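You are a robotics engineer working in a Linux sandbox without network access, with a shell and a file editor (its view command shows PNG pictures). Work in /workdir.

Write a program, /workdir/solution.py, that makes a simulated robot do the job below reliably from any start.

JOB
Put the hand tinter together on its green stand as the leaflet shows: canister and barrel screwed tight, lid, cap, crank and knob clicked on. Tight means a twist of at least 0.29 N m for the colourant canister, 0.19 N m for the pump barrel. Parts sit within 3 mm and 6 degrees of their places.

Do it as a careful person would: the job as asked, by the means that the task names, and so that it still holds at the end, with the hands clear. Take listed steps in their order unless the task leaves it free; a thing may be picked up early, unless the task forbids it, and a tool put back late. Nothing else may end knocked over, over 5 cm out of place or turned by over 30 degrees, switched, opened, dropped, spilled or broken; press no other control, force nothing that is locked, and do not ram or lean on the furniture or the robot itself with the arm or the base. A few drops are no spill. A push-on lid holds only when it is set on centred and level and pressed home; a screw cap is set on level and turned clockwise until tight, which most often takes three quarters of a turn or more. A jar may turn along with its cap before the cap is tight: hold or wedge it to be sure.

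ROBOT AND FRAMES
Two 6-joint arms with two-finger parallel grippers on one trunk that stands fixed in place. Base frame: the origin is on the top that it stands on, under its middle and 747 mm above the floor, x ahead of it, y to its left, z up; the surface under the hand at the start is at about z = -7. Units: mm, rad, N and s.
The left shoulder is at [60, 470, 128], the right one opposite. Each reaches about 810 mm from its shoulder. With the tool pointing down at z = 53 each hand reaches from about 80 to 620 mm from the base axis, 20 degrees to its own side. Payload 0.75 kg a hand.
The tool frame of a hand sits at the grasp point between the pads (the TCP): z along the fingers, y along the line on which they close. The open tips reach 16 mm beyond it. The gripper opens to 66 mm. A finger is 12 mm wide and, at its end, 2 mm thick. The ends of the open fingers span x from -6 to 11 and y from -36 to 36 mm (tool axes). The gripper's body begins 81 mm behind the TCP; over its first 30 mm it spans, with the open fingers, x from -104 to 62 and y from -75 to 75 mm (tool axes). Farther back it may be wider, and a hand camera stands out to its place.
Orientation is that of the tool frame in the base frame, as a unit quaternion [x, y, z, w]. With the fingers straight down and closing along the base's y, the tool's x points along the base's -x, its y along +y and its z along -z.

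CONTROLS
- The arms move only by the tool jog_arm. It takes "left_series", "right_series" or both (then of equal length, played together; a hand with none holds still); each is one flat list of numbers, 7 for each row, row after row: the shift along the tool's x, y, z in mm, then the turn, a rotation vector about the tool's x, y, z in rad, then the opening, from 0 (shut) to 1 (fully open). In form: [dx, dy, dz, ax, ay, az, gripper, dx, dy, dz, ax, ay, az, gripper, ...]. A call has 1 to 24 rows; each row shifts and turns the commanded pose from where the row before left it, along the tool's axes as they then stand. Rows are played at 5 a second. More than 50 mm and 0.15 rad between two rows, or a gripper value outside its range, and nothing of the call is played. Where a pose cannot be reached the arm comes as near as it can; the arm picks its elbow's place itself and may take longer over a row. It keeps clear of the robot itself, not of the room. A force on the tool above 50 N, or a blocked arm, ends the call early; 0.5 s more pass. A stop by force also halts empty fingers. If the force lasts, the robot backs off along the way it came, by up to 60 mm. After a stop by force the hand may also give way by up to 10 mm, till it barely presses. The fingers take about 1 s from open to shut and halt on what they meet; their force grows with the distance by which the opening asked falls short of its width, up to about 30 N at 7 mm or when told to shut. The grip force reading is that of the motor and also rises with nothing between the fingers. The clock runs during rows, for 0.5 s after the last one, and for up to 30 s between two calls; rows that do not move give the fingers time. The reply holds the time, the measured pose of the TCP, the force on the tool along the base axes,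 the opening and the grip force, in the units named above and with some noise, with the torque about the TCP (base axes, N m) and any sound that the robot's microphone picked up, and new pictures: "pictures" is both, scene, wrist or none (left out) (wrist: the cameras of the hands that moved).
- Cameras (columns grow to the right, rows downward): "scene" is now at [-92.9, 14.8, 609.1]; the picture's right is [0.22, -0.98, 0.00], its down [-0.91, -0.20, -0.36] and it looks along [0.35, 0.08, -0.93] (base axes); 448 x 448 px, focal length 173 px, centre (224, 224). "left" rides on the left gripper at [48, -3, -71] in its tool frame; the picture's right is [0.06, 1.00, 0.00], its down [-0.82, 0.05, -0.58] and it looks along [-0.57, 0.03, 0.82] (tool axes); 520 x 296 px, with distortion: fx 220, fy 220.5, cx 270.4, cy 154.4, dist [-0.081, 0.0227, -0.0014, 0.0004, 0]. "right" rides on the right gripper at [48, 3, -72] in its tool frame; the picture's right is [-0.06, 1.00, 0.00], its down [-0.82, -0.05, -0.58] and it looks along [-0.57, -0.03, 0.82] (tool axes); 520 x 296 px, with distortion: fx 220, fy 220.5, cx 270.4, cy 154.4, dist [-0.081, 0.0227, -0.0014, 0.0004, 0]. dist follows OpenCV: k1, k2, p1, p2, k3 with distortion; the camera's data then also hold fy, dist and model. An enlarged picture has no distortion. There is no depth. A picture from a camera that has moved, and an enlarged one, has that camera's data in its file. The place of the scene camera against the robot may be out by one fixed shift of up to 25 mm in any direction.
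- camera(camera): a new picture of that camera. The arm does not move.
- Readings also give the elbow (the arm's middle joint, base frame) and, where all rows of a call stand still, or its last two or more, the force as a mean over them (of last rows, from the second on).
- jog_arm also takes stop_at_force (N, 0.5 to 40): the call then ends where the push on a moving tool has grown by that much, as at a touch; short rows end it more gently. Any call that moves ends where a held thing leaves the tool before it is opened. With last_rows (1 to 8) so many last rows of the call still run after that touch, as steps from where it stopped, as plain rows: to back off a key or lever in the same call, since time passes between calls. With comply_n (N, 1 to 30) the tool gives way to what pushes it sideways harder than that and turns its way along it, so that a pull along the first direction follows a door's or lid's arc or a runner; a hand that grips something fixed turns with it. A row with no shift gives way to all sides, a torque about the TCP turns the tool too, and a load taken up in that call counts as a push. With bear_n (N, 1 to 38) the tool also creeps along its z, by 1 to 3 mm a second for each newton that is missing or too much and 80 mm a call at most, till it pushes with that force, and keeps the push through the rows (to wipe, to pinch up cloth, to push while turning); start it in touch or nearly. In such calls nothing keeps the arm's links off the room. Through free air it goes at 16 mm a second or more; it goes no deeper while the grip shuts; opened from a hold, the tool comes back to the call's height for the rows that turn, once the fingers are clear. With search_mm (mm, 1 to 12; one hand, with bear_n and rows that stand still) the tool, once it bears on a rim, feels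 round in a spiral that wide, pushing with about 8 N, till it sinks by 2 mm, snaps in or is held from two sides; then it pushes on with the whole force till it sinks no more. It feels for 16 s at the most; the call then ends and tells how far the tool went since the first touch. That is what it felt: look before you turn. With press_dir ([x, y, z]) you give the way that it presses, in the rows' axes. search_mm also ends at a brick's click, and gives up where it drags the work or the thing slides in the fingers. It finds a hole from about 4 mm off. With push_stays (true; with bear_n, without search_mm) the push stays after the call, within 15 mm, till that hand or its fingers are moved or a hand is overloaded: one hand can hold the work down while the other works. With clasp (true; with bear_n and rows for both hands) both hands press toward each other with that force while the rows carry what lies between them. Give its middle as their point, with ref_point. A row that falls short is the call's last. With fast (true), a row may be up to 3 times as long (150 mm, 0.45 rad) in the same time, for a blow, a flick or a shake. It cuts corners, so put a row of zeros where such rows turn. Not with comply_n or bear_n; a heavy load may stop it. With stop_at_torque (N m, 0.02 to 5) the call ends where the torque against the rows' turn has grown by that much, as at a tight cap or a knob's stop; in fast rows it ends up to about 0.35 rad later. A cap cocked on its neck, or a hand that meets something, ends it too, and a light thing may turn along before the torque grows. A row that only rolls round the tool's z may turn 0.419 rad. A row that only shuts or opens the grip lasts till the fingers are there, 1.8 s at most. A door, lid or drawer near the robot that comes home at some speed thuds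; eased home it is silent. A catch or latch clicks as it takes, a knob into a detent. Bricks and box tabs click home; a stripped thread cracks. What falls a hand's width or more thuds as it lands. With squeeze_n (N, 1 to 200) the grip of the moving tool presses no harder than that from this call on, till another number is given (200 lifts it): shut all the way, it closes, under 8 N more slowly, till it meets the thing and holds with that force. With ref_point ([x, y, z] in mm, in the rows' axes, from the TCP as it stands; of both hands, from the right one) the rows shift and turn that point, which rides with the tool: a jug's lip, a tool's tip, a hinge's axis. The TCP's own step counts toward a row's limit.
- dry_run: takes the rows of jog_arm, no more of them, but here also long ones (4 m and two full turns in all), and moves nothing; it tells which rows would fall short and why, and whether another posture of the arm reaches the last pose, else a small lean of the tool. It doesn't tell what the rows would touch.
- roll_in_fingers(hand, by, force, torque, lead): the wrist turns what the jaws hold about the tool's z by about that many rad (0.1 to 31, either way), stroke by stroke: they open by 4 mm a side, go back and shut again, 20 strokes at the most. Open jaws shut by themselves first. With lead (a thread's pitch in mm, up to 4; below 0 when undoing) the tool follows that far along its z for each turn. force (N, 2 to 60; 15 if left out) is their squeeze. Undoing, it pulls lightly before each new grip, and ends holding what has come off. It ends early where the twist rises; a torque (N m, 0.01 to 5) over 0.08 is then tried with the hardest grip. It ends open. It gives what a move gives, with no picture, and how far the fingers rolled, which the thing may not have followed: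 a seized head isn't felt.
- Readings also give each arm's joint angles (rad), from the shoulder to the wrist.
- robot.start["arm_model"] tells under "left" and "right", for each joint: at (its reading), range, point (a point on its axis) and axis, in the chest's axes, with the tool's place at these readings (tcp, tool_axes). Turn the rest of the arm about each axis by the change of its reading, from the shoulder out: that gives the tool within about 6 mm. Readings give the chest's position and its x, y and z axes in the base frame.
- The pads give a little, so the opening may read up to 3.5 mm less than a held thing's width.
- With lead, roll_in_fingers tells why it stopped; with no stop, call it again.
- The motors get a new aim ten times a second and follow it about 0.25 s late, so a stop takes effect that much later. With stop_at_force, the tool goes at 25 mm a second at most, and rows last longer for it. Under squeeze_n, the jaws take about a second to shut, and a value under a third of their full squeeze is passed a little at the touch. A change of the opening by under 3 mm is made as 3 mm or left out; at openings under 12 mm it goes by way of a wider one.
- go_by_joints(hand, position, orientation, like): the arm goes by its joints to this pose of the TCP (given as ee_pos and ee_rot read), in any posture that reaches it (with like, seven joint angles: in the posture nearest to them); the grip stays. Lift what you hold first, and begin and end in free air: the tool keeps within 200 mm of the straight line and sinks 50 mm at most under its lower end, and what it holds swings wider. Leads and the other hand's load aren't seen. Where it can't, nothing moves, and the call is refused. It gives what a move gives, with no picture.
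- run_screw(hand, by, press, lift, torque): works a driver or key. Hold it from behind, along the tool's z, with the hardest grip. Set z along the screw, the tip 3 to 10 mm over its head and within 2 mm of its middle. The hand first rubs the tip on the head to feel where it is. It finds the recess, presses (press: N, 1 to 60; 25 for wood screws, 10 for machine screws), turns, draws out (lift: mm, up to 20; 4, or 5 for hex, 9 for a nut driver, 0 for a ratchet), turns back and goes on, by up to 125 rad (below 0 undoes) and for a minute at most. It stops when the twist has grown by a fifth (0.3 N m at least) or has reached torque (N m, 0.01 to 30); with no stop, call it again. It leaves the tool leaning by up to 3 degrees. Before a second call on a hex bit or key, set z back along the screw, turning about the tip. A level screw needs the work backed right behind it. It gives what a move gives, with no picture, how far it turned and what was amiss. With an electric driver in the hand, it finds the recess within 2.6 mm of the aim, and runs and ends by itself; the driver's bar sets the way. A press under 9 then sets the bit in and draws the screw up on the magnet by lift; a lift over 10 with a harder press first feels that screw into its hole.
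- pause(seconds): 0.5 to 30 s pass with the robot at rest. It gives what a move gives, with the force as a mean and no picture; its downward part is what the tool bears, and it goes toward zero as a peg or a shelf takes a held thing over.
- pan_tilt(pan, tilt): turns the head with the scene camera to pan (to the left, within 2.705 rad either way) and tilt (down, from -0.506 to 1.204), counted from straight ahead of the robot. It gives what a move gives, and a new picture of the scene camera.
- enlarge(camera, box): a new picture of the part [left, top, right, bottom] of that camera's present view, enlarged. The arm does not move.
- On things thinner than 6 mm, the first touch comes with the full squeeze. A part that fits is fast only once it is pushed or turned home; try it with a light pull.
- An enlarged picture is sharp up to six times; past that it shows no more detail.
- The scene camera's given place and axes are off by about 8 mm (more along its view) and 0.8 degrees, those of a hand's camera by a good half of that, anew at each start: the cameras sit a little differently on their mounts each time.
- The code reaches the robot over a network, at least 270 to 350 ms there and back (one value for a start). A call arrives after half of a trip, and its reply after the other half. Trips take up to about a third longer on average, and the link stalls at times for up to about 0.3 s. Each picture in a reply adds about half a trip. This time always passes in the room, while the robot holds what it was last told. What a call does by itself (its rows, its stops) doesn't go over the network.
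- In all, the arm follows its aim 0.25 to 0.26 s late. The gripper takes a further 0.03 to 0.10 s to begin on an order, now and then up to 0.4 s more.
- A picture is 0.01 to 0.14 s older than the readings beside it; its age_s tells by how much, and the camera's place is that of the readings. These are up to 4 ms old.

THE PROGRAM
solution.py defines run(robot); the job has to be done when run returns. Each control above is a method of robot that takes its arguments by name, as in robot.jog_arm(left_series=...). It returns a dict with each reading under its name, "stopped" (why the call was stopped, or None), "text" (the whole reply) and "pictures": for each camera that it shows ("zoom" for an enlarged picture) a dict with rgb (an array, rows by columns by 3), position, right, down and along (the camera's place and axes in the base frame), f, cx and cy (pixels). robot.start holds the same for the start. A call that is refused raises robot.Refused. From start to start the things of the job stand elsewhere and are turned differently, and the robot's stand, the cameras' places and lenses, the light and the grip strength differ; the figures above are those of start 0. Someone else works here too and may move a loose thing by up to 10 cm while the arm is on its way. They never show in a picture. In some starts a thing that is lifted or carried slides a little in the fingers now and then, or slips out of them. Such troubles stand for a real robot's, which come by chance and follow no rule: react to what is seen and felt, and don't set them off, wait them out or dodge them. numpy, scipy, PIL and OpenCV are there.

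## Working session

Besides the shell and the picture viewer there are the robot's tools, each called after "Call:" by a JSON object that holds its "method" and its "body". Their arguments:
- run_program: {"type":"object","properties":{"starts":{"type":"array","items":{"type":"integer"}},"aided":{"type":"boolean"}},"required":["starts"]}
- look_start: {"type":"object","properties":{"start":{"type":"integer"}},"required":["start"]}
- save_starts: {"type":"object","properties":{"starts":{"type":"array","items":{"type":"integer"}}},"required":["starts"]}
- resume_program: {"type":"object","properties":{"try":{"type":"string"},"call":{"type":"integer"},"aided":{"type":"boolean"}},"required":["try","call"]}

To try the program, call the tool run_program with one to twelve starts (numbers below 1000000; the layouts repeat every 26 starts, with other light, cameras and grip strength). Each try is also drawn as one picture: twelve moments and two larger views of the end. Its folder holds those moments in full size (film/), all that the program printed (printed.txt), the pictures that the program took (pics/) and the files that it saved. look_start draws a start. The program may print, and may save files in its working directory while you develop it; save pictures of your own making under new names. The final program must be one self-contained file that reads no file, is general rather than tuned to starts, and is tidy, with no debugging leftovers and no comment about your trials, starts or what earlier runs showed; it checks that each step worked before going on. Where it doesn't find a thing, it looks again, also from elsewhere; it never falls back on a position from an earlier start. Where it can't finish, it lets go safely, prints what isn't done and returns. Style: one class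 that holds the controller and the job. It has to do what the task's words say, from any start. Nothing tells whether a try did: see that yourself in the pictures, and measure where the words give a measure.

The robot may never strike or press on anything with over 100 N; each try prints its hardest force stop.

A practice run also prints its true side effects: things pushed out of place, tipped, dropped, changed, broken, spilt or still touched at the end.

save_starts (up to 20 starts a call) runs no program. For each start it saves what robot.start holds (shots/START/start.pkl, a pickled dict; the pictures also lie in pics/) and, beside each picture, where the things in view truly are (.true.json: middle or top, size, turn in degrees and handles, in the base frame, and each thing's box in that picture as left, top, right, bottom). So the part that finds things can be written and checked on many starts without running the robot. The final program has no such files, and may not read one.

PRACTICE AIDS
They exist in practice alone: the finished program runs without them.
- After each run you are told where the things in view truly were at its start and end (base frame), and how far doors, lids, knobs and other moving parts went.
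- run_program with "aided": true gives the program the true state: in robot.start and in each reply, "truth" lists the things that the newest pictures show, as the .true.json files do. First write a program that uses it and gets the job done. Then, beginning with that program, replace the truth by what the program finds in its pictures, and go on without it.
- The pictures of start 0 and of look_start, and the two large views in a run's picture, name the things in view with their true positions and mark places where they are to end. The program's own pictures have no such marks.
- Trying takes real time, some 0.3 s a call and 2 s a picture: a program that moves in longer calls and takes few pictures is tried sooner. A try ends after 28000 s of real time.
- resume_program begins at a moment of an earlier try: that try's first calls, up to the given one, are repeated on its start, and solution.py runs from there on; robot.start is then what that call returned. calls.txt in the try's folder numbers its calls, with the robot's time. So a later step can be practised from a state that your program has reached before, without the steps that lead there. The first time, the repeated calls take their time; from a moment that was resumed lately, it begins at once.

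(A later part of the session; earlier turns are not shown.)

```bash
cd /workdir && cat parts/e_*.py parts/f_*.py
```

```text
# ---------------------------------------------------------------- the arms

SIDES = ('left', 'right')
SHOULDER = {'left': np.array([60.0, 470, 128]), 'right': np.array([60.0, -470, 128])}
PARKED = {'left': shift(230, 560, 330) @ pointing(0), 'right': shift(230, -560, 330) @ pointing(0)}
JOINT_SIGN = {'left': np.array([-1, 1, 1, -1, 1, -1]), 'right': np.ones(6)}
JOINT_LOW = np.array([-3.0, -1.75, 0.3, -2.9, 0.25, -2.95])
JOINT_HIGH = np.array([3.0, 1.18, 2.95, 2.9, 2.14, 2.95])
UPPER_ARM, FOREARM, HAND = np.array([59.55, 0, 300]), 300.0, 199.75
TIP, PAD_X, WIDEST = 16.0, 3.5, 66.0
HAND_LENS = Record(f=220.0, centre=np.array([270.4, 154.4]), size=np.array([520, 296]))


def links(side, q):
    """The poses of the upper arm, the forearm and the tool, for one or many sets of joint angles."""
    q = np.moveaxis(q, -1, 0)
    upper = shift(*SHOULDER[side]) @ turn(Z, q[0]) @ turn(Y, q[1])
    fore = upper @ shift(*UPPER_ARM) @ turn(Y, q[2] - np.pi / 2)
    wrist = fore @ shift(FOREARM, 0, 0) @ turn(X, q[3]) @ turn(Y, q[4]) @ turn(X, q[5])
    return upper, fore, wrist @ shift(HAND, 0, 0) @ turn(Y, np.pi / 2)


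def forward(side, q):
    return links(side, q)[2]


@np.errstate(invalid='ignore')
def inverse(side, tool):
    """The joint angles for one or many tool poses, elbow up and wrist bent; NaN out of reach."""
    x, y, z = np.moveaxis(tool[..., :3, 3] - tool[..., :3, 2] * HAND - SHOULDER[side], -1, 0)
    out, upper = np.hypot(x, y), norm(UPPER_ARM)
    span = np.hypot(out, z)
    rise = np.arctan2(out, z) - np.arccos((upper ** 2 + span ** 2 - FOREARM ** 2) / (2 * upper * span))
    fall = np.arctan2(out - upper * np.sin(rise), z - upper * np.cos(rise))
    swing, lift = np.arctan2(y, x), rise - np.arctan2(UPPER_ARM[0], UPPER_ARM[2])
    m = np.moveaxis(turn(Y, np.pi / 2 - fall) @ turn(Z, -swing) @ tool @ turn(Y, -np.pi / 2), (-2, -1), (0, 1))
    return np.stack([swing, lift, fall - lift, np.arctan2(m[1, 0], -m[2, 0]),
                     np.arccos(np.clip(m[0, 0], -1, 1)), np.arctan2(m[0, 1], m[0, 2])], -1)


def joints_in(reading, side):
    return np.delete(reading[side + '_joint angles'], 2) * JOINT_SIGN[side]


def lag(q, way):
    """How far weight and friction leave the joints from their command, after moving the given way."""
    fore, hand = np.sin(q[1] + q[2]), np.sin(q[1] + q[2] + q[4])
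    out = 306 * np.sin(q[1] + 0.196) + 300 * fore
    sag = np.array([0, 0.039 * out + 4 * hand, 10 * fore + 4 * hand, 0, 1 + 4 * hand, 0])
    return (sag - way * np.array([4.5, 0.027 * out, 9 * fore, 3, 2.5, 4.5])) / 1000


def awkwardness(q):
    """A cost for postures near the end of a joint, a stretched elbow or a straight wrist."""
    room = np.minimum(q - JOINT_LOW, JOINT_HIGH - q)
    return 3 * ramp(room, 0.3, 0).sum(-1) + 1.5 * ramp(abs(q[..., 3]), 0.8, 2.5)


def fingers(width, length=60.0):
    """The two wedges of a gripper, in the tool frame."""
    return [solid('black', [(x, sign * (width / 2 + y), 15.8 - s) for s in (0, length)
                            for x in (-1.4 - 0.345 * s, 8.55 + 0.203 * s)
                            for y in (0.08 + 0.092 * s, 1.84 + 0.432 * s)]) for sign in (-1, 1)]


def hand_balls(width):
    """Balls that fill a gripper, in the tool frame."""
    finger = [(x, width / 2 + 0.96 + 0.262 * s, 15.8 - s, 0.88 + 0.17 * s) for s in (1, 4, 8, 13, 19, 26, 34, 43, 53)
              for x in np.linspace(-0.8 - 0.23 * s, 7.9 + 0.09 * s, 4)]
    finger += [(x, width / 2 + y, z, 15) for x in (-12, 12) for y in (18, 28) for z in (-56, -72)]
    rail = [(x, y, -95, 20) for x in (-13, 13) for y in np.linspace(-61, 61, 7)]
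    camera = [(48, 0, -72, 20), (32, 0, -80, 15)]
    bracket = [(x, y, -129, 30) for x in (-82, -56) for y in (-8, 8)]
    wrist = [(0, 0, z, 42) for z in (-125, -155, -185, -215)]
    return np.vstack([finger, np.multiply(finger, (1, -1, 1, 1)), rail, camera, bracket, wrist])


def arm_balls(side, q, at_tool):
    upper, fore, tool = links(side, q)
    return np.concatenate([placed(upper, np.array([(0, 0, 200, 40), (20, 0, 260, 45), (60, 0, 300, 45)])),
                           placed(fore, np.array([(x, 0, 0, 40) for x in (55, 110, 165, 220, 260)])),
                           placed(tool, at_tool)], -2)


# ---------------------------------------------------------------- grasps

# Where a part may be held, the best place first: its width and height there, and how far the tips pass it.
SITES = {
    'seal': [(38, 4, 2), (38, 5, 1)],
    'canister': [(56, 80, 6), (56, 58, 6), (56, 36, 6), (56, 18, 6)],
    'paddle': [(12, 97, 4), (12, 98, 1.5), (12, 80, 3)],
    'lid': [(58, 12, 4.5), (58, 13, 2), (58, 11, 1)],
    'crank': [(22, 10.5, 4), (22, 12, 2)],
    'valve': [(16, 18.5, 4), (16, 19, 2), (16, 16.5, 1.5)],
    'barrel': [(30, 75, 6), (30, 52, 6), (36, 18, 5)],
    'plunger': [(12, 82, 4), (12, 80, 2), (12, 50, 3)],
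    'cap': [(34, 12.5, 4.5), (34, 13, 2), (34, 11, 1)],
    'collar': [(24, 7.5, 4), (24, 9, 2.5)],
    'knob': [(30, 19, 4), (30, 19, 2)],
}


@lru_cache(None)
def grasps_of(name):
    """All ways to hold a part. Those with the same key differ only by the part's symmetry."""
    rows = []
    for rank, (width, height, beyond) in enumerate(SITES[name]):
        opening = min(WIDEST, width + (9 if name == 'crank' else 14))
        slant, around, roll = (a.ravel() for a in np.meshgrid(
            (0, 15, 30, 40, 48, 56, 70, 90, 110, 124, 132, 140), range(0, 360, 15), (0, 180)))
        tools = (shift(0, 0, height) @ pointing(around * DEG, slant * DEG, roll * DEG)
                 @ shift(-PAD_X, 0, beyond - TIP))
        gap = clearance(placed(tools, hand_balls(opening)), [body(SHAPES[name], np.eye(4))], 4)
        key = ((rank * 360 + slant) * 360 + roll) * 360 + around % {'crank': 360, 'paddle': 180}.get(name, 1)
        cost = 1.5 * rank + slant / 8 + 4 - gap
        rows += [(*row, width, opening) for *row, free in zip(tools, key, cost, gap > 0.8) if free]
    return Record(**dict(zip(('tools', 'key', 'cost', 'width', 'opening'), map(np.array, zip(*rows)))))


def set_downs(name):
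    """The attitudes in which a part may be put on the table. Lid and cap also tip upright from their rim."""
    solids = SHAPES[name]
    lying = {'lid': [(84,)], 'cap': [(88,)], 'seal': [], 'collar': [], 'crank': [(8, 90), (8, -90)],
             'paddle': [(90, 0, 78)], 'barrel': [(92.6,)], 'plunger': [(93.8,)], 'knob': [(70,), (90,)]}.get(name, [(90,)])
    upright = [] if name == 'paddle' else [turn(Z, yaw * DEG) for yaw in range(0, 360, 90 if name == 'crank' else 360)]
    poses = upright + [turn(Z, yaw * DEG) @ resting(solids, *a) for a in lying for yaw in range(0, 360, 45)]
    return [shift(*-apply(pose, middle_of(solids))[:2], 0) @ pose for pose in poses]


# ---------------------------------------------------------------- calibration

# What is measured at each start: for each arm six joint offsets and six errors of its camera's
# mount, six errors of the scene camera, and the stand's x, y, z and heading.
SLOTS = {'left': np.arange(12), 'right': np.arange(12, 24), 'scene': np.arange(24, 30), 'stand': np.arange(30, 34)}
ARM_DOUBT = np.r_[np.array([0.6, 0.6, 0.6, 2, 2, 2]) * DEG, 4, 4, 4, [0.5 * DEG] * 3]
DOUBT = np.r_[ARM_DOUBT, ARM_DOUBT, 15, 15, 15, [0.8 * DEG] * 3, 1e3, 1e3, 5, 10]
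NOMINAL = np.r_[np.zeros(32), -5, 0]


def true_poses(shot, errors):
    """Where the camera, and the tool that it rides on, were for a picture."""
    own = errors[SLOTS[shot.camera]]
    camera = shot.given @ twist(own[-6:])
    if shot.camera == 'scene':
        return camera, None
    correction = forward(shot.camera, shot.q + own[:6]) @ inv(forward(shot.camera, shot.q))
    return correction @ camera, correction @ shot.tool


def stand_pose(errors):
    x, y, z, heading = errors[SLOTS['stand']]
    return shift(x, y, z) @ turn(Z, heading)


def adjusted(errors, free, sightings_):
    """The errors that best explain the edges seen of the stand and the fingers."""
    def misfit(values):
        trial = errors.copy()
        trial[free] = values
        parts = [((trial - NOMINAL) / DOUBT)[free]]
        for shot, solids, m in sightings_:
            camera, tool = true_poses(shot, trial)
            world = apply(stand_pose(trial) if solids is STAND else tool, m.points)
            pixels = project(Record(pose=camera, f=m.view.f, centre=m.view.centre), world)
            error = ((pixels - m.targets) * m.normals).sum(1) / 0.6
            parts.append(error / (1 + (error / 2) ** 2) ** 0.25 * np.sqrt(m.weight * min(1, 40 / len(error))))
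        return np.concatenate(parts)
    result = errors.copy()
    result[free] = least_squares(misfit, errors[free], x_scale='jac', ftol=1e-5).x
    return result


# ---------------------------------------------------------------- the controller and the job

NEAR, FAR, HOVER = 50.0, 110.0, 24.0  # from where the hand looks before it grips, and before it inserts
SOFT_SQUEEZE, FULL_SQUEEZE = 3, 200
TURNS, LEAD = 6 * np.pi, 1 / np.pi  # both threads: three turns of 2 mm
SCREW_GRIPS = {'canister': [(56, 85, 22), (56, 85, FULL_SQUEEZE)],  # width, height of the tips, squeeze
               'barrel': [(30, 75, FULL_SQUEEZE), (36, 25, FULL_SQUEEZE)]}
ATTEMPTS = 8
DEAD_BAND = np.array([0.5, 0.6, 0.6, 1.2, 1.2, 4]) / 1000
TOUCH = 7.0


class Mishap(Exception):
    """Something went wrong that another attempt may put right."""


class Assembler:
    """Drives both arms. The left one assembles; the right one brings what is beyond its reach."""

    def __init__(self, robot):
        self.robot, self.reading = robot, robot.start
        self.errors, self.bias = NOMINAL.copy(), np.zeros(3)
        self.hands = {}
        for side in SIDES:
            q = joints_in(self.reading, side)
            self.hands[side] = Record(command=q - lag(q, 0), way=np.zeros(6, int), trim=np.zeros((3, 6)),
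                                      mount=inv(forward(side, q)) @ given_pose(robot.start['pictures'][side]),
                                      opening=WIDEST, load=None, calibrated=False)
        self.table = Record(height=NOMINAL[32], rim=None)
        self.trunk = [body(POLE, np.eye(4))] + [body(ARM_FOOT, shift(*SHOULDER[side][:2], 0)) for side in SIDES]
        self.furniture, self.rack, self.loose, self.mounted = [], [], {}, {}
        self.racked, self.last_seen, self.false_places, self.bad_grasps = set(), {}, [], []
        self.clicked = False
        self.random = np.random.default_rng(0)

    # ------------------------------------------------------------ state

    def joints(self, side):
        return joints_in(self.reading, side) + self.offsets(side)

    def offsets(self, side):
        return self.errors[SLOTS[side][:6]]

    def read_tool(self, side):
        return frame(forward(side, joints_in(self.reading, side))[:3, :3], self.reading[side + '_ee_pos'])

    def tool(self, side):
        read = forward(side, joints_in(self.reading, side))
        return forward(side, self.joints(side)) @ inv(read) @ self.read_tool(side)

    def mount(self, side):
        return self.hands[side].mount @ twist(self.errors[SLOTS[side][6:]])

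    def on_stand(self, x, height):
        return shift(*self.bias) @ stand_pose(self.errors) @ shift(x, 0, height)

    def fixed(self):
        return [*self.trunk, *self.furniture, *self.rack, *self.mounted.values()]

    def obstacles(self, but=None):
        return self.fixed() + [part for name, part in self.loose.items() if name != but]

    def reaches(self, side, q):
        return np.all((q - self.offsets(side) > JOINT_LOW) & (q - self.offsets(side) < JOINT_HIGH), -1)

    def room(self, side, q, opening=None):
        """For each posture, the least gap between the arm with its load and anything else."""
        hand = self.hands[side]
        at_tool = hand_balls(self.reading[side + '_width'] if opening is None else opening)
        if hand.load:
            at_tool = np.vstack([at_tool, placed(hand.load.pose, skin(hand.load.solids))])
        gaps, valid = np.full(len(q), -np.inf), self.reaches(side, q)
        balls = arm_balls(side, q[valid], at_tool)
        above = (balls[..., 2] - balls[..., 3]).min(-1) - self.table.height
        gaps[valid] = np.minimum(clearance(balls, self.obstacles()), above)
        return gaps

    # ------------------------------------------------------------ motion

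    def jog(self, side, rows, **options):
        """Play rows of six numbers. Tells whether a stop that was asked for came."""
        hand = self.hands[side]
        series = np.c_[rows, np.full(len(rows), hand.opening / WIDEST)]
        for first in range(0, len(series), 24):
            chunk = series[first:first + 24].ravel().tolist()
            self.reading = self.robot.jog_arm(**{side + '_series': chunk}, **options)
            self.clicked |= bool(re.search('heard:.*(snap|click)', self.reading['text']))
            stopped = self.reading['stopped'] or ''
            if stopped:
                hand.command = joints_in(self.reading, side)
                break
        if hand.load and ('left the tool' in stopped or self.reading[side + '_width'] < hand.load.width / 2):
            self.last_seen[hand.load.name], hand.load = self.tool(side)[:3, 3], None
            raise Mishap('it slipped out of the fingers')
        if 'passed its limit' in stopped or 'blocked' in stopped:
            raise Mishap('the hand met something')
        return bool(stopped)

    def follow(self, side, path, learn=False, **options):
        """Move through some postures, commanding each joint ahead by what it will lag."""
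        hand, joints = self.hands[side], np.arange(6)
        if np.isnan(path).any():
            raise Mishap('a pose is out of reach')
        last, used, poses = self.joints(side), np.zeros(6, bool), [forward(side, hand.command)]
        for q in path:
            moves = abs(q - last) > DEAD_BAND
            hand.way = np.where(moves, np.sign(q - last), hand.way).astype(int)
            ahead = q - self.offsets(side) - lag(q, hand.way) - hand.trim[hand.way, joints]
            hand.command, last, used = np.where(moves, ahead, hand.command), np.where(moves, q, last), used | moves
            poses.extend(between(poses[-1], forward(side, hand.command), 45, 0.145))
        stopped = self.jog(side, [untwist(inv(a) @ b) for a, b in zip(poses, poses[1:])], **options)
        if learn and not stopped:
            q = joints_in(self.reading, side)
            hand.trim[hand.way[used], joints[used]] = np.clip(q - hand.command - lag(q, hand.way), -0.04, 0.04)[used]
        return stopped

    def glide(self, side, goal, step=10.0, **options):
        """Move the tool along a straight line."""
        return self.follow(side, inverse(side, between(self.tool(side), goal, step)), **options)

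    def arrive(self, side, goal, way, **options):
        """Come to a pose along a direction, so that friction always acts the same way."""
        return any(self.glide(side, shift(*-way * distance) @ goal, 5, learn=True, **options)
                   for distance in (16, 8, 4, 0))

    def settle(self, side, point, target):
        """Bring a point of the tool's frame exactly over a target, by the wrist alone: it sticks least."""
        for _ in range(8):
            q = self.joints(side)
            miss = (target - apply(self.tool(side), point))[:2]
            if norm(miss) < 0.45 or norm(miss) > 6:
                return
            rates = [apply(forward(side, q + d) - forward(side, q), point)[:2] for d in 1e-3 * np.eye(6)[3:5]]
            q[3:5] += np.clip(1e-3 * np.linalg.lstsq(np.transpose(rates), miss, rcond=0.2)[0], -0.03, 0.03)
            self.follow(side, q[None], learn=True)

    def leg(self, side, start, end, step):
        """Postures on the straight way between two, with the tool's steps about so long."""
        tools = forward(side, np.linspace(start, end, 9))
        length = max(norm(np.diff(tools[:, :3, 3], axis=0), axis=1).max(),
                     250 * max(map(angle_between, tools, tools[1:]))) * 8
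        return np.linspace(start, end, int(length / step) + 2)

    def route(self, side, end):
        """The corners of a free way to a posture."""
        start = self.joints(side)
        margin = 1e-3 + np.zeros(6)
        start = np.clip(start, JOINT_LOW + self.offsets(side) + margin, JOINT_HIGH + self.offsets(side) - margin)
        first, last = self.room(side, np.array([start, end]))
        if last < -2:
            raise Mishap('there is no room for the hand')

        def raised(q, height):
            tool = forward(side, q)
            inward = unit((SHOULDER[side] - tool[:3, 3]) * (1, 1, 0))
            options = inverse(side, np.array([shift(*height * Z + back * inward) @ tool for back in (0, 40, 90)]))
            return list(options[self.reaches(side, options)][:1])

        def detours():
            yield []
            rise = forward(side, end)[2, 3] - forward(side, start)[2, 3]
            for extra in (0, 50, 110, 180):
                yield raised((start + end) / 2, abs(rise) / 2 + extra + 20)
                yield raised(start, max(rise, 0) + extra) + raised(end, max(-rise, 0) + extra)
            for _ in range(150):
                share, (up, over, down) = self.random.random(6), self.random.random(3) * (150, 250, 150)
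                middle = start + (end - start) * share + self.random.normal(0, 0.25, 6)
                yield raised(start, up) + raised(middle, over) + raised(end, down)

        best = (-np.inf, None)
        for count, corners in enumerate(detours()):
            corners = [start, *corners, end]
            path = np.vstack([self.leg(side, a, b, 12)[1:] for a, b in zip(corners, corners[1:])])
            gone = 12 * np.arange(len(path))
            wanted = np.minimum(np.minimum(first + 0.1 * gone, last + 0.1 * gone[::-1]) - 1, 22)
            spare = ((self.room(side, path) - wanted) / np.maximum(wanted, 4)).min()
            best = max(best, (spare, corners), key=lambda b: b[0])
            if best[0] > -0.01 * min(count, 60):
                return best[1]
        raise Mishap('there is no free way')

    def travel(self, side, goal):
        """Move through free air to a tool pose."""
        corners = self.route(side, inverse(side, goal))
        self.hands[side].trim *= 0.5
        for start, end in zip(corners, corners[1:]):
            if abs(end - start).max() > 0.003:
                shares = np.linspace(0, 1, len(self.leg(side, start, end, 24)) + 1)[1:, None]
                self.follow(side, start + (end - start) * (shares - np.sin(2 * np.pi * shares) / 16))
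        if norm(self.tool(side)[:3, 3] - goal[:3, 3]) > 25:
            raise Mishap('the arm fell short')

    def grip(self, side, opening, **options):
        self.hands[side].opening = opening
        self.jog(side, np.zeros((1, 6)), **options)

    def bear(self, side, force, rows, **options):
        """Press straight down with a force, for the time of some rows."""
        self.jog(side, np.zeros((rows, 6)), bear_n=force, press_dir=(-self.tool(side)[2, :3]).tolist(), **options)
        self.hands[side].command = joints_in(self.reading, side)

    def withdraw(self, side):
        """Draw the hand back along its fingers or upward, whichever has more room."""
        tool = self.tool(side)
        goals = [goal for d in (NEAR, NEAR / 2) for goal in (tool @ shift(0, 0, -d), shift(0, 0, d) @ tool)]
        rooms = [min(self.room(side, inverse(side, between(tool, goal, 6))).min(), 0) for goal in goals]
        if np.isfinite(max(rooms)):
            self.glide(side, goals[np.argmax(rooms)], 8)

    def park(self, side):
        if norm(self.tool(side)[:3, 3] - PARKED[side][:3, 3]) > 60:
            self.travel(side, PARKED[side])

    def call_on(self, side):
        """Clear the other arm away, and have this one calibrated."""
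        self.park(SIDES[side == 'left'])
        if not self.hands[side].calibrated:
            self.calibrate(side, SLOTS[side], [])
```

```bash
cd /workdir && cat parts/g_*.py
```

```text
    # ------------------------------------------------------------ seeing

    def shoot(self, camera, window):
        picture = self.robot.enlarge(camera=camera, box=[int(v) for v in window])['pictures']['zoom']
        return self.shot_of(camera, picture)

    def shot_of(self, camera, picture):
        shot = Record(camera=camera, picture=picture, given=given_pose(picture))
        if camera != 'scene':
            shot.q, shot.tool = joints_in(self.reading, camera), self.read_tool(camera)
            shot.fingers = fingers(self.reading[camera + '_width'])
        return shot

    def view_of(self, shot):
        camera, tool = true_poses(shot, self.errors)
        view = make_view(shot.picture, camera)
        view.shot, view.hidden_by = shot, [] if tool is None else [body(shot.fingers, tool)]
        return view

    def look_at(self, side, points):
        """A hand camera's view, enlarged as far as it still holds some points."""
        lens = Record(pose=self.tool(side) @ self.mount(side), **vars(HAND_LENS))
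        pixels = np.clip(project(lens, points), 0, lens.size)
        half = np.clip((np.ptp(pixels, axis=0) / lens.size).max(), 0.2, 1) * lens.size / 2
        middle = np.clip((pixels.min(0) + pixels.max(0)) / 2, half, lens.size - half)
        return self.view_of(self.shoot(side, np.r_[middle - half, middle + half]))

    def look(self, side, centre, radius):
        across = (self.tool(side) @ self.mount(side))[:3, :2].T
        return self.look_at(side, centre + 1.1 * radius * np.r_[across, -across])

    def shoot_table(self, wide=False):
        """A sharp picture from the head of the middle of the table, or of all of it."""
        lefts, tops = (range(0, 349, 87), (95, 182, 269)) if wide else ((50, 140, 230), (122, 212))
        tiles = [self.shoot('scene', (x, y, x + 100, y + 100)).picture for x in lefts for y in tops]
        return self.shot_of('scene', stitch(tiles))

    def vantages(self, side, target, distances, margin):
        """Free postures from which a hand's camera sees a point beyond the fingertips."""
        radial = np.arctan2(*(target - SHOULDER[side])[1::-1])
        attitudes = [(0, 0), (0, -20), *product(range(-70, 71, 35), (20, 35, 50))]
        heading, tilt, roll, far = np.array([(*a, r, d) for a in attitudes for r in range(-160, 161, 40)
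                                             for d in distances], float).T
        tools = pointing(radial + heading * DEG, tilt * DEG, roll * DEG)
        ahead = self.mount(side)[:3, 3] + far[:, None] * unit(np.array([-0.3, 0, 1]))
        tools[:, :3, 3] = target - np.einsum('nij,nj->ni', tools[:, :3, :3], ahead)
        q = inverse(side, tools)
        return q[self.room(side, q) > margin]

    def calibrate(self, side, free, evidence):
        """Measure an arm's errors by looking at the stand from postures that differ widely."""
        self.grip(side, WIDEST)
        target = apply(stand_pose(self.errors), middle_of(STAND))
        options = self.vantages(side, target, (250, 290) if side == 'left' else (280, 340, 400, 470), 24)
        options = options[(awkwardness(options) < 3) & (forward(side, options)[:, 2, 3] > 175)]
        visited, shots = [], []
        while len(options) and len(shots) < 8 and len(visited) < 14:
            novelty = np.min([norm((options - q) * (3, 3, 3, 1, 2, 1), axis=1) for q in visited] or [0], 0)
            visited.append(options[np.argmax(novelty - 0.25 * abs(options - self.joints(side)).max(1))])
            try:
                self.travel(side, forward(side, visited[-1]))
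            except Mishap:
                continue
            view = self.look(side, target, 110)
            fit = self.stand_in(view)
            if fit.support > 0.55 and fit.shown > 0.4:
                shots.append(view.shot)
                evidence.append((view.shot, STAND, fit.matches[0]))
                self.adjust(free, evidence)
        if len(shots) < 4:
            raise Mishap(f'the {side} hand does not see the stand')
        for shot in shots[::2]:
            view = self.view_of(shot)
            fit = refine([view], view.hidden_by.pop(), [], [3, 3, 3, 0.01, 0.01, 0.01], 3)
            evidence += [(shot, shot.fingers, m) for m in fit.matches if fit.support > 0.4]
        self.adjust(free, evidence)
        self.hands[side].calibrated = True

    def adjust(self, free, evidence):
        self.errors = adjusted(self.errors, free, evidence)
        self.mounted['stand'] = body(STAND, stand_pose(self.errors))
        self.table.height = stand_pose(self.errors)[2, 3]

    def stand_in(self, view):
        """Fit the stand in a view whose own pose may be some degrees off."""
        stand = stand_pose(self.errors)
        rests = frame(stand[:3, :3]) @ turn(Z, np.arange(-8, 9, 4) * DEG)
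        kind = Record(**{**vars(STAND_KIND), 'rests': rests})
        pixel = project(view, apply(stand, middle_of(STAND)))
        poses = [stand, *guesses(view, kind, pixel, stand[2, 3], unmasked(view, 'green', []))]
        return max((refine([view], body(STAND, pose), [], [15, 15, 15, 0.06, 0.06, 0.06], 8) for pose in poses),
                   key=lambda fit: fit.support)

    def get_ready(self):
        """Find the stand and the furniture, calibrate the left arm, and find the parts."""
        for side in SIDES:
            self.glide(side, PARKED[side], 30)
        wide = [self.shot_of('scene', self.robot.pan_tilt(pan=pan, tilt=tilt)['pictures']['scene'])
                for pan, tilt in ((0.6, 0.85), (-0.7, 0.85), (0.0, 0.85), (0.0, 1.2))]
        for whole in (False, True):
            shot = self.shoot_table(whole)
            stand = best_of(sightings(self.view_of(shot), STAND_KIND, self.table, self.trunk, 25, most=3))
            if stand.rating > 0.6:
                break
        else:
            raise Mishap('the stand is not to be seen')
        evidence, free = [(shot, STAND, stand.matches[0])], np.r_[SLOTS['scene'], SLOTS['stand']]
        self.adjust(free, evidence)
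        self.map_room(wide)
        self.furniture.append(body([box('', (-100, 700), (-400, 700), (0, 125))], np.eye(4)))
        self.calibrate('left', np.r_[SLOTS['left'], free], evidence)
        self.map_room(wide)
        self.survey(self.view_of(shot), self.to_do())

    def map_room(self, shots):
        """Note the leaflets that any of some wide views shows, and the cloth and table in the last one."""
        self.table.rim, self.furniture = None, []
        views = [self.view_of(shot) for shot in shots]
        found = [fit for view in views for fit in leaflets(view, self.table, self.trunk)]
        while found:
            self.furniture.append(best_of(found))
            found = [fit for fit in found if norm(fit.place - self.furniture[-1].place) > 300]
        self.furniture += heaps(views[-1], self.table.height)
        self.table.rim = table_rim(views[-1], self.table.height, stand_pose(self.errors)[:3, 3])

    def to_do(self):
        return [step.name for step in STEPS if step.name not in self.mounted]

    def note(self, name, fit):
        self.loose[name], self.last_seen[name] = fit, fit.place

    def survey(self, view, names):
        """Search a whole view for some parts. Where two fit the same spot, the better takes it."""
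        for name in names:
            self.loose.pop(name, None)
        self.racked -= set(names)
        if set(names) & set(RACK_PLACES):
            self.find_rack(view)
        others = self.obstacles()
        found = [(name, fit) for name in names if name not in self.loose
                 for fit in sightings(view, KINDS[name], self.table, others, 5) if fit.rating > 0.55]
        for name, fit in sorted(found, key=lambda pair: -pair[1].rating):
            taken = clearance(np.r_[fit.place, 0][None, None], self.obstacles())[0] < 1
            refuted = view.shot.camera == 'scene' and any(
                other == name and norm(fit.place - place) < 12 for other, place in self.false_places)
            if name not in self.loose and not taken and not refuted:
                self.note(name, fit)

    def find_rack(self, view):
        """Find the rack by what stands in it, and note those parts."""
        rods = [name for name in self.to_do() if name in RACK_PLACES]
        others = [b for b in self.obstacles() if not any(b.solids is s for s in (RACK, *map(SHAPES.get, rods)))]
        for names, kind in RACK_KINDS.items():
            rack = best_of(sightings(view, kind, self.table, others, 5, most=3) if set(names) <= set(rods) else [])
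            if rack.rating > 0.65:
                self.rack = [body(RACK, rack.pose)]
                for name in names:
                    rod = refine([view], body(SHAPES[name], rack.pose @ RACK_PLACES[name]), others + self.rack,
                                 [0.7, 0.7, 0.5, 0.01, 0.01, 0.001 if KINDS[name].is_round else 0.05], 2.5)
                    rod.place, rod.level = apply(rod.pose, middle_of(rod.solids)), None
                    if rod.support > 0.3:
                        self.note(name, rod)
                        self.racked.add(name)
                return

    def sight_again(self, view, name):
        """The best fit of a part near where it was seen before."""
        old, kind, others = self.loose[name], KINDS[name], self.obstacles(name)
        lean = 0.01 if old.level is not None else 0.1
        fits = [rated(view, kind, refine([view], old, others, [4, 4, 3, lean, lean, 0.1], 4), others)]
        fits[0].level = old.level
        if old.level is not None:
            pixel = project(view, apply(old.pose, middle_of([s for s in kind.solids if s.colour == kind.colour])))
            fits.append(sighting(view, kind, pixel, old.level, others, unmasked(view, kind.colour, self.fixed()), 3))
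        return best_of(fits)

    def look_over(self, side, name, radius):
        """Look at a part from nearby, and bring it and what lies round it up to date."""
        view, missing, racked = self.look(side, self.loose[name].place, radius), {}, set(self.racked)
        for other, old in list(self.loose.items()):
            if other == name or (norm(old.place - self.last_seen[name]) < 130 and other not in racked
                                 and outline(view, old, self.obstacles(other)).shown > 0.7):
                fit = None if other in racked else self.sight_again(view, other)
                if fit and fit.rating > 0.55:
                    self.note(other, fit)
                else:
                    missing[other] = old
        self.survey(view, list(missing))
        if name not in self.loose:
            self.false_places.append((name, missing.pop(name).place))
        self.loose = {**missing, **self.loose}

    def visible(self, camera, points):
        gaps = points - camera.pose[:3, 3]
        depth, _ = cast(self.fixed() + camera.hidden_by, camera.pose[:3, 3], unit(gaps))
        seen = (depth > norm(gaps, axis=1) - 1) & in_picture(camera, project(camera, points), 25)
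        return seen & (cKDTree(points[~seen]).query(points)[0] > 21)

    def peek(self, points, chance):
        """Bring a hand's camera over the likeliest of some points. Returns the hand and which points it sees."""
        near = cKDTree(points).query_ball_point(points, 60)
        best = np.argmax([chance[i].sum() for i in near])
        for side in SIDES:
            options = self.vantages(side, points[best], (220, 300), 24)
            if len(options):
                self.call_on(side)
                self.grip(side, WIDEST)
                tools = forward(side, self.random.permutation(options)[:25])
                cameras = [Record(pose=tool @ self.mount(side), hidden_by=[body(fingers(WIDEST), tool)],
                                  **vars(HAND_LENS)) for tool in tools]
                seen = [self.visible(c, points) & (norm(points - c.pose[:3, 3], axis=1) < 380) for c in cameras]
                pick = np.argmax([chance[s].sum() for s in seen])
                self.travel(side, tools[pick])
                return side, seen[pick]
        return None, np.isin(np.arange(len(points)), near[best])

    def search(self, name):
        """Find a part again: from the head, then with the hands' cameras where the head cannot see."""
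        for side in SIDES:
            self.park(side)
        for whole in (False, True):
            known, view = dict(self.loose), self.view_of(self.shoot_table(whole))
            self.survey(view, self.to_do())
            self.loose = {**known, **self.loose}
            if name in self.loose:
                return
        points = np.array([(x, y, self.table.height + 10) for x in range(-150, 650, 20) for y in range(-400, 700, 20)])
        points = points[[inset(self.table, p) > -10 for p in points]]
        points = points[clearance(np.c_[points, np.zeros(len(points))][:, None], self.fixed()) > 5]
        origin = self.last_seen.get(name, stand_pose(self.errors)[:3, 3])
        chance = np.where(self.visible(view, points), 0.15, 1) * np.exp(-norm((points - origin)[:, :2], axis=1) / 150)
        for _ in range(14):
            side, seen = self.peek(points, chance)
            if side:
                view = self.view_of(self.shoot(side, (0, 0, *HAND_LENS.size)))
                self.survey(view, [n for n in self.to_do() if n not in self.loose])
            chance *= np.where(seen, 0.05, self.random.uniform(0.8, 1, len(points)))
            if name in self.loose:
                return
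        self.false_places.clear()
        raise Mishap('it is not to be seen')
```

```bash
cd /workdir && cat parts/h_*.py
```

```text
    # ------------------------------------------------------------ choosing a grasp

    def ease(self, side, name, pose, rise):
        """How well each grasp of a part at a pose can be come to, and left upward by rise."""
        grasps = grasps_of(name)
        tools = pose @ grasps.tools
        index = np.flatnonzero((tools[:, 2, 2] < -0.3) & (abs(tools[:, 2, 1]) < 0.55))
        tools = tools[index]
        q = inverse(side, np.array([tools, tools @ shift(0, 0, -20), tools @ shift(0, 0, -NEAR),
                                    shift(0, 0, min(rise / 2, 25)) @ tools, shift(0, 0, rise) @ tools]))
        score, others = np.full(len(index), -np.inf), self.obstacles(name)
        for opening in np.unique(grasps.opening):
            some = np.flatnonzero(self.reaches(side, q).all(0) & (grasps.opening[index] == opening))
            balls = arm_balls(side, q[:, some], hand_balls(opening))
            above, slim = balls[..., 2] - balls[..., 3] - self.table.height, balls[..., 3] < 11
            high = np.where(slim, above - min(self.sunk(name, pose), 0) > 1.2, above > 4).all((0, 2))
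            some, balls = some[high], balls[:, high]
            if len(some):
                slim = balls[0, 0, :, 3] < 11
                tips = clearance(balls[:, :, slim], others, 8).min(0)
                rest = clearance(balls[:, :, ~slim], others, 16).min(0)
                score[some] = np.where((tips > 1) & (rest > 1), 1.5 * (tips - 8) + 0.8 * (rest - 16), -np.inf)
        score -= awkwardness(q).max(0) + 8 * abs(tools[:, 2, 1])
        for bad in self.bad_grasps:
            score -= [5 * (norm(bad[:3, 3] - t[:3, 3]) < 25 and angle_between(bad, t) < 25 * DEG) for t in tools]
        good = score > -np.inf
        return Record(side=side, pose=pose, rise=rise, index=index[good], score=score[good], q=q[0, good])

    def sunk(self, name, pose):
        """The height of a part's lowest point over the table; below zero by the error of measurement."""
        return apply(pose, corners_of(SHAPES[name]))[:, 2].min() - self.table.height

    def carry(self, name, here, there):
        """The best way to take a part from one pose to another in one grip."""
        grasps = grasps_of(name)
        if not len(here.index) or not len(there.index):
            return Record(score=-np.inf)
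        start = here.score - grasps.cost[here.index] - 1.5 * np.sqrt(abs(here.q - self.joints(here.side)).max(1))
        total = start[:, None] + there.score - 0.5 * abs(here.q[:, None] - there.q).max(2)
        total[grasps.key[here.index, None] != grasps.key[there.index]] = -np.inf
        i, j = np.unravel_index(total.argmax(), total.shape)
        first, second = here.index[i], there.index[j]
        return Record(score=total[i, j], name=name, side=here.side, rise=here.rise, goal=there.pose, direct=False,
                      tool=here.pose @ grasps.tools[first], grasp=grasps.tools[second],
                      width=grasps.width[first], opening=grasps.opening[first])

    def plan(self, step):
        """How to move a part next: to its place, or to a spot where it can be gripped better."""
        name, pose = step.name, self.loose[step.name].pose
        entry = self.on_stand(step.x, step.entry)[:3, 3] - pose[:3, 3]
        rise = max(45, entry[2] + 12) if norm(entry[:2]) < 30 else 45
        home = self.ease('left', name, self.on_stand(step.x, step.rest), step.entry - step.rest + HOVER)
        here = [self.ease('left', name, pose, rise)]
        best = self.carry(name, here[0], home)
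        best.direct = True
        if best.score < -20:
            here = [h for h in (*here, self.ease('right', name, pose, rise)) if len(h.index)]
            for spot, rest in product(self.free_spots(name) if here else [], set_downs(name)):
                between_ = self.ease('left', name, shift(*spot) @ rest, 45)
                onward = self.carry(name, between_, home).score
                for h in here:
                    option = self.carry(name, h, between_ if h.side == 'left' else
                                        self.ease('right', name, between_.pose, 45))
                    option.score += max(onward, -40) / 2 - 6 - 3 * (rest[2, 2] < 0.9)
                    best = max(best, option, key=lambda o: o.score)
        return best if best.score > -np.inf else None

    def free_spots(self, name):
        """A few open places on the table, between the part and the stand."""
        points = np.array([(x, y, self.table.height) for x in range(120, 480, 30) for y in range(-150, 480, 30)])
        room = np.minimum(clearance(np.c_[points + 10 * Z, np.zeros(len(points))][:, None], self.obstacles(name), 110),
                          [inset(self.table, p) - 30 for p in points])
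        merit = room - 0.08 * norm(points - self.last_seen[name], axis=1)
        merit[room < size_of(SHAPES[name]) / 2 + 5] = -np.inf
        chosen = []
        while len(chosen) < 5 and merit.max() > -np.inf:
            chosen.append(points[merit.argmax()])
            merit[norm(points - chosen[-1], axis=1) < 100] = -np.inf
        return chosen

    # ------------------------------------------------------------ handling

    def reach_for(self, step):
        """Bring a hand before a part, looking at it on the way, and return the plan that still holds."""
        name, looked, hopeless = step.name, None, 0
        for count in range(9):
            if name not in self.loose:
                self.search(name)
                looked = None
            plan = self.plan(step)
            if plan:
                side, before, far = plan.side, plan.tool @ shift(0, 0, -NEAR), plan.tool @ shift(0, 0, -FAR)
                left = untwist(inv(self.tool(side)) @ before)
                if looked == side and norm(left[:3]) < 12 + 2 * count and norm(left[3:]) < 0.3:
                    return plan
                self.call_on(side)
                if self.hands[side].opening != plan.opening:
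                    self.grip(side, plan.opening)
                self.travel(side, far if looked != side and self.room(side, inverse(side, far[None]))[0] > 10 else before)
            else:
                hopeless += 1
                side = hopeless < 3 and self.peek(self.loose[name].place[None], np.ones(1))[0]
                if not side:
                    self.false_places.append((name, self.loose.pop(name).place))
                    raise Mishap('no hand can get at it')
            self.look_over(side, name, 110 if looked != side else 25 + size_of(SHAPES[name]) / 2)
            looked = side
        raise Mishap('its place stays unsure')

    def take(self, plan):
        side, hand = plan.side, self.hands[plan.side]
        if hand.opening != plan.opening:
            self.grip(side, plan.opening)
        self.bad_grasps.append(plan.tool)
        self.glide(side, plan.tool @ shift(0, 0, 5 - NEAR), 6, learn=True)
        touched = self.arrive(side, plan.tool @ shift(0, 0, -18), plan.tool[:3, 2], stop_at_force=2 * TOUCH)
        for back in (10, 4, 0):
            touched = touched or self.glide(side, plan.tool @ shift(0, 0, -back), 3, learn=True, stop_at_force=TOUCH)
        if touched:
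            if norm(self.tool(side)[:3, 3] - plan.tool[:3, 3]) > 5:
                raise Mishap('the fingers met something')
            self.glide(side, shift(0, 0, 1) @ self.tool(side))
        self.grip(side, 0, squeeze_n=SOFT_SQUEEZE if plan.name in SOFT else FULL_SQUEEZE)
        del self.loose[plan.name]
        self.racked.discard(plan.name)
        if not -5 < self.reading[side + '_width'] - plan.width < 2:
            raise Mishap('the grip missed')
        pose = inv(self.tool(side)) @ plan.tool
        pose[1, 3] = 0
        hand.load = Record(name=plan.name, solids=SHAPES[plan.name], width=plan.width, opening=plan.opening,
                           pose=pose @ inv(plan.grasp))
        lifted = shift(0, 0, plan.rise) @ self.tool(side)
        if self.glide(side, lifted, 5, stop_at_force=25):
            raise Mishap('it is caught')
        self.bad_grasps.pop()

    def check_load(self, side, view):
        """Measure how the part lies between the fingers: it may have slid or swung."""
        load, tool = self.hands[side].load, self.tool(side)
        kind, local = KINDS[load.name], Record(**vars(view))
        local.pose, local.hidden_by = inv(tool) @ view.pose, [body(view.shot.fingers, np.eye(4))]
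        others = [body(b.solids, inv(tool) @ b.pose) for b in self.mounted.values()]
        squash = 1 - (self.reading[side + '_width'] + 0.8) / load.width if load.name in SOFT else 0
        solids = moved(load.solids, frame(np.eye(3) - squash * np.outer(load.pose[1, :3], load.pose[1, :3])))

        def fit_from(slide, swing, spread):
            pose = nudged(load.pose, np.array([PAD_X, 0, 11]), np.r_[-slide * tool[2, :3] * (1, 0, 1), swing * DEG * Y])
            fit = refine([local], body(solids, pose), others, [spread, 0.8, spread, 0.02, spread / 25, 0.03], 3)
            fit.rating = fit.support / kind.usual - 0.01 * fit.strain
            return fit

        fit = fit_from(0, 0, 1)
        if fit.rating < 0.85:
            fit = max([fit] + [fit_from(*start, 3) for start in product((0, 3, 7, 12, 18), (0, -12, 12, -26, 26))],
                      key=lambda other: other.rating + 0.08 * (other is fit))
        if fit.rating < 0.5:
            raise Mishap('it does not show well between the fingers')
        load.pose = fit.pose
        return fit

    def lower(self, side, height, enough):
        """Lower the load straight down to a height, or until it bears on something. Returns its height.

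        A touch above the height that is enough may be friction, so it is tried again while the load gains.
        """
        load = self.hands[side].load
        reached = (self.tool(side) @ load.pose)[2, 3]
        goal = shift(0, 0, height - reached) @ self.tool(side)
        while True:
            for above in (*np.arange(reached - height - 8, 5, -10), 0):
                stopped = self.glide(side, shift(0, 0, above) @ goal, 3 if above else 2, stop_at_force=TOUCH)
                stopped |= self.reading[side + '_wrist_force'][2] > TOUCH + 1
                if stopped:
                    break
            before, reached = reached, (self.tool(side) @ load.pose)[2, 3]
            if not stopped or reached < enough or before - reached < 1.5:
                return reached

    def let_go(self, side):
        hand = self.hands[side]
        load, hand.load = hand.load, None
        pose = self.tool(side) @ load.pose
        self.last_seen[load.name] = pose[:3, 3]
        if self.reading[side + '_wrist_force'][2] > TOUCH:
            self.glide(side, shift(0, 0, 0.7) @ self.tool(side))
        self.grip(side, load.opening)
        self.withdraw(side)
        return pose

    def set_down(self, side, pose):
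        """Put the load on the table."""
        load = self.hands[side].load
        self.travel(side, shift(0, 0, 35) @ pose @ inv(load.pose))
        self.check_load(side, self.look(side, apply(self.tool(side) @ load.pose, middle_of(load.solids)), 60))
        self.glide(side, shift(0, 0, 14) @ pose @ inv(load.pose), 6, learn=True)
        self.lower(side, pose[2, 3] - 5, pose[2, 3] + 1)
        pose = self.let_go(side)
        self.note(load.name, Record(solids=load.solids, pose=pose, level=self.table.height,
                                    place=apply(pose, middle_of(load.solids))))

    def fetch(self, step):
        """Get a part into the left hand, held so that it can go to its place."""
        for _ in range(5):
            plan = self.reach_for(step)
            self.take(plan)
            if plan.direct:
                return
            self.set_down(plan.side, plan.goal)
        raise Mishap('no good grip was found')

    # ------------------------------------------------------------ assembling

    def check_base(self, step, view, others):
        """Measure where what a part goes on lies, as this posture of the arm sees it."""
        stand = stand_pose(self.errors)
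        solids = [s for name in step.on for s in moved(self.mounted[name].solids, inv(stand) @ self.mounted[name].pose)]
        others = others + [b for name, b in self.mounted.items() if name not in step.on]
        fit = refine([view], body(solids, stand), others, [2, 2, 1.5, 0.002, 0.002, 0.002], 3)
        self.bias = (fit.pose @ shift(step.x, 0, step.rest) - stand @ shift(step.x, 0, step.rest))[:3, 3]
        if fit.support < 0.4:
            self.bias = np.zeros(3)
        return fit

    def insert(self, step):
        """Set the part in the left hand on its place, and let go."""
        load = self.hands['left'].load
        self.clicked = False
        for _ in range(3):
            self.travel('left', self.on_stand(step.x, step.entry + HOVER) @ inv(load.pose))
            view = self.look_at_column(step, step.entry + HOVER)
            self.check_load('left', view)
            self.check_base(step, view, [body(load.solids, self.tool('left') @ load.pose)])
            start, end = (self.on_stand(step.x, height) for height in (step.entry + 3, step.rest))
            self.check_way(start @ inv(load.pose), end @ inv(load.pose))
            self.arrive('left', start @ inv(load.pose), -Z)
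            self.settle('left', load.pose[:3, 3], start[:3, 3])
            caught = self.on_stand(step.x, step.caught)[2, 3]
            lowest = (caught if step.name in SOFT else end[2, 3]) - 3
            reached = self.lower('left', lowest, caught)
            if reached > caught and not self.clicked:
                self.bear('left', 6, 2, search_mm=4)
                reached = self.lower('left', lowest, caught)
            if reached < caught or self.clicked:
                self.let_go('left')
                return
            self.glide('left', shift(0, 0, start[2, 3] + HOVER - reached) @ self.tool('left'), 5)
        raise Mishap('it does not go in')

    def check_way(self, start, end):
        """Make sure that the hand, as it holds the part now, can go from one pose to another."""
        q = inverse('left', between(start, end, 15))
        balls = hand_balls(self.hands['left'].load.opening)
        if not self.reaches('left', q).all() or clearance(arm_balls('left', q, balls), self.obstacles()).min() < -2:
            raise Mishap('it has moved too far between the fingers')

    def look_at_column(self, step, foot):
        low, high = min(foot, step.entry) - 30, max(foot, step.entry if step.height < 50 else 0) + step.height
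        low = min(low, step.rest) if step.entry - step.rest < 50 else low
        return self.look_at('left', apply(self.on_stand(step.x, 0), turned('', (36, low), (36, high)).corners))

    def inspect(self, step, heights):
        """Look at a part's place. Tells whether the part stands there, its foot at one of some heights.

        A part that hangs there in another way is noted as a loose one.
        """
        kind, view = KINDS[step.name], self.look_at_column(step, heights[0])
        self.check_base(step, view, [body(kind.solids, self.on_stand(step.x, heights[0]))])
        place, others = self.on_stand(step.x, 0), list(self.mounted.values())

        def fit_from(pose, spread):
            spreads = [spread, spread, 4, spread / 30, spread / 30, 0.15]
            return rated(view, kind, refine([view], body(kind.solids, place @ pose), others, spreads, 4), others)

        fit = best_of(fit_from(shift(0, 0, foot), 1.5) for foot in {*heights, step.caught + 3, step.entry})
        if fit.rating < 0.75:
            leans, feet = ((22, 45), (step.entry - 5,)) if step.height < 50 else ((8,), (step.caught,))
            askew = [turn(Z, way * DEG) @ shift(lean / 15, 0, foot) @ turn(Y, lean * DEG) @ turn(Z, -way * DEG)
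                     for way, lean, foot in product(range(0, 360, 45), leans, feet)]
            other = best_of(fit_from(pose, 5) for pose in askew)
            fit = other if other.rating > fit.rating + 0.15 else fit
        offset = inv(place) @ fit.pose
        lean, heading = np.arccos(min(offset[2, 2], 1)), 0 if kind.is_round else np.arctan2(offset[1, 0], offset[0, 0])
        stands = norm(offset[:2, 3]) < 3 and offset[2, 3] < max(heights) + 3.5 and max(lean / 2, abs(heading)) < 4 * DEG
        self.loose.pop(step.name, None)
        if fit.rating > 0.55 and not stands:
            fit.level = None
            self.note(step.name, fit)
        return fit.rating > 0.55 and stands

    def confirm(self, step, *heights):
        """Inspect a part from where the hand is, and if that shows a fault, from elsewhere too."""
        if norm((self.tool('left') - self.on_stand(step.x, step.rest))[:2, 3]) < 90 and self.inspect(step, heights):
            return True
        self.face(step)
        return self.inspect(step, heights)

    def upright_poses(self, tool, opening, heights):
        """A tool pose rolled all round its z axis, and the room that each has at some heights."""
        q = np.tile(inverse('left', tool), (59, 1))
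        q[:, 5] = np.linspace(-2.9, 2.9, 59) + self.offsets('left')[5]
        tools = forward('left', q)
        return tools, np.min([self.room('left', inverse('left', shift(0, 0, h) @ tools), opening) for h in heights], 0)

    def screw(self, step):
        """Turn a part clockwise, stroke by stroke, until the twist shows that it is tight."""
        turned_by = 0.0
        for width, height, squeeze in SCREW_GRIPS[step.name]:
            opening = min(WIDEST, width + 12)

            def upright():
                sunk = min(turned_by * LEAD, step.rest - step.home)
                return self.on_stand(step.x, step.rest - sunk + height + TIP) @ pointing(0)

            tools, room = self.upright_poses(upright(), opening, (-6 if turned_by == 0 else 0, 0, 25))
            runs = [list(run) for free, run in groupby(range(len(room)), lambda i: room[i] > 2) if free]
            run = max(runs, key=len, default=[])
            if len(run) < 3:
                continue
            stroke, facing = 0.1 * (len(run) - 1), tools[run[0], :3, :3]
            self.grip('left', opening)
            top = step.height
            self.travel('left', shift(0, 0, top - height + 25) @ frame(facing, upright()[:3, 3]))
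            limit = max(turned_by, TURNS) + 2
            while turned_by < limit:
                if self.arrive('left', frame(facing, upright()[:3, 3]), -Z, stop_at_force=2 * TOUCH):
                    raise Mishap('the fingers met something')
                self.grip('left', 0, squeeze_n=squeeze)
                if not -5 < self.reading['left_width'] - width < 2:
                    raise Mishap('it is not between the fingers')
                start = self.joints('left')[5]
                tight = self.roll(min(stroke, limit - turned_by + 0.2), 0.2 if turned_by + stroke < TURNS - 1.5 else 0.1,
                                  LEAD if turned_by < TURNS else 0, stop_at_torque=1.25 * step.torque)
                gone = self.joints('left')[5] - start
                turned_by += max(gone, 0.1)
                self.grip('left', opening)
                if tight and turned_by > TURNS - 2:
                    self.glide('left', shift(0, 0, top - height + 35) @ self.tool('left'))
                    return
                self.roll(-gone, 0.35, 0)
            self.glide('left', shift(0, 0, top - height + 25) @ self.tool('left'))
        raise Mishap('it does not get tight')

    def roll(self, angle, step, lead, **options):
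        """Turn the left hand about its own axis, going along it by lead for each rad."""
        hand, count = self.hands['left'], int(abs(angle) / step) + 1
        row = np.array([0, 0, lead, 0, 0, 1]) * angle / count
        hand.command = inverse('left', forward('left', hand.command) @ twist(row * (count, count, count, 0, 0, 0)))
        hand.command[5] += angle
        hand.way[5] = np.sign(angle)
        return self.jog('left', np.tile(row, (count, 1)), **options)

    def press(self, step):
        """Press a part home with the fingertips, until it clicks."""
        top = self.on_stand(step.x, step.rest + corners_of(SHAPES[step.name][:1 if step.name == 'crank' else 2])[:, 2].max())
        tools = top @ pointing(np.arange(0, 360, 10) * DEG) @ shift(-PAD_X, 0, -TIP)
        q = inverse('left', np.array([tools, shift(0, 0, 30) @ tools]))
        room = clearance(arm_balls('left', np.nan_to_num(q[0]), hand_balls(step.tips)[hand_balls(0)[:, 3] > 2]),
                         self.obstacles() + [body(SHAPES[step.name], self.on_stand(step.x, step.rest))], 12)
        merit = np.where(self.reaches('left', q).all(0) & (room > 0),
                         room - awkwardness(q[0]) - abs(q[0] - self.joints('left')).max(1), -np.inf)
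        if merit.max() == -np.inf:
            raise Mishap('there is no room to press it')
        tool = tools[merit.argmax()]
        self.grip('left', step.tips)
        self.mounted[step.name] = body(SHAPES[step.name], self.on_stand(step.x, step.rest))
        try:
            self.travel('left', shift(0, 0, 30) @ tool)
        finally:
            del self.mounted[step.name]
        self.arrive('left', shift(0, 0, 6) @ tool, -Z, stop_at_force=2 * TOUCH)
        self.glide('left', shift(0, 0, -3) @ tool, 2, stop_at_force=TOUCH)
        for force in (15, 25, 33, 38):
            if not self.clicked:
                self.bear('left', force, 6)
        self.withdraw('left')
        if not self.clicked:
            raise Mishap('it does not click')

    def face(self, step):
        """Bring the open left hand where it sees a part's place aslant."""
        self.call_on('left')
        self.grip('left', WIDEST)
        target = self.on_stand(step.x, step.rest + step.height / 2)[:3, 3]
        column = turned('', (30, DECK), (30, min(step.entry, step.rest + 30) + step.height))
        self.furniture.append(body([column], self.on_stand(step.x, 0)))
        try:
            options = self.vantages('left', target, (150 + step.height / 2, 200 + step.height / 2), 12)
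            options = self.random.permutation(options)[:60]
            if not len(options):
                raise Mishap('its place cannot be looked at')
            part, others = body(SHAPES[step.name], self.on_stand(step.x, step.rest)), list(self.mounted.values())
            cameras = [Record(pose=tool @ self.mount('left'), hidden_by=[], **vars(HAND_LENS))
                       for tool in forward('left', options)]
            cost = [8 * abs(unit(c.pose[:3, 3] - target)[2] - 0.6) - 5 * outline(c, part, others).shown for c in cameras]
            cost += awkwardness(options) + abs(options - self.joints('left')).max(1) / 2
            self.travel('left', forward('left', options[cost.argmin()]))
        finally:
            self.furniture.pop()

    def recover(self):
        """After a mishap: put down what is still held, and draw the hands clear."""
        for side, hand in self.hands.items():
            if hand.load:
                self.put_away(side)
            elif norm(self.tool(side)[:3, 3] - PARKED[side][:3, 3]) > 60:
                if hand.opening == 0:
                    self.grip(side, min(WIDEST, self.reading[side + '_width'] + 12))
                self.withdraw(side)

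    def put_away(self, side):
        """Lay the load on a free spot of the table, as it is held, feeling for the table."""
        load, tool = self.hands[side].load, self.tool(side)
        try:
            self.withdraw(side)
            self.last_seen[load.name] = tool[:3, 3]
            below = apply(frame(tool[:3, :3]) @ load.pose, corners_of(load.solids))[:, 2].min()
            goals = np.array([shift(*spot + (30 - below) * Z) @ turn(Z, angle) @ frame(tool[:3, :3])
                              for spot in self.free_spots(load.name) for angle in (0, 0.7, -0.7, 1.5, -1.5)])
            room = self.room(side, inverse(side, goals.reshape(-1, 4, 4)))
            if len(room) and room.max() > 5:
                self.travel(side, goals[room.argmax()])
                self.glide(side, shift(0, 0, -45) @ self.tool(side), 3, stop_at_force=TOUCH)
        finally:
            if self.hands[side].load:
                self.let_go(side)

    def fit_part(self, step):
        """One attempt at a step of the leaflet."""
        was_brought = norm((self.last_seen.get(step.name, np.inf) - self.on_stand(step.x, 0)[:3, 3])[:2]) < 40
        if not (was_brought and self.confirm(step, step.rest, step.home)):
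            self.fetch(step)
            self.insert(step)
            if not self.clicked and not self.confirm(step, step.rest):
                raise Mishap('it does not sit on its place')
        if step.torque:
            self.screw(step)
        if step.tips and not self.clicked:
            self.press(step)
        if step.home < step.rest and not self.confirm(step, step.home):
            raise Mishap('it is not home')
        self.mounted[step.name] = body(SHAPES[step.name], stand_pose(self.errors) @ shift(step.x, 0, step.home))

    def try_step(self, step):
        self.clicked = False
        for attempt in range(ATTEMPTS):
            try:
                if attempt:
                    self.recover()
                self.fit_part(step)
                return
            except (Mishap, self.robot.Refused) as trouble:
                print(f'{step.name}: {trouble}')
        raise Mishap(f'the {step.name} could not be fitted')

    def run(self):
        try:
            self.get_ready()
            for step in STEPS:
                self.try_step(step)
        except (Mishap, self.robot.Refused) as trouble:
            print(f'Giving up: {trouble}. Not done: {", ".join(self.to_do())}.')
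        for finish in (self.recover, lambda: self.park('left'), lambda: self.park('right')):
            try:
                finish()
            except (Mishap, self.robot.Refused) as trouble:
                print(f'While clearing the hands: {trouble}')


def run(robot):
    Assembler(robot).run()
```

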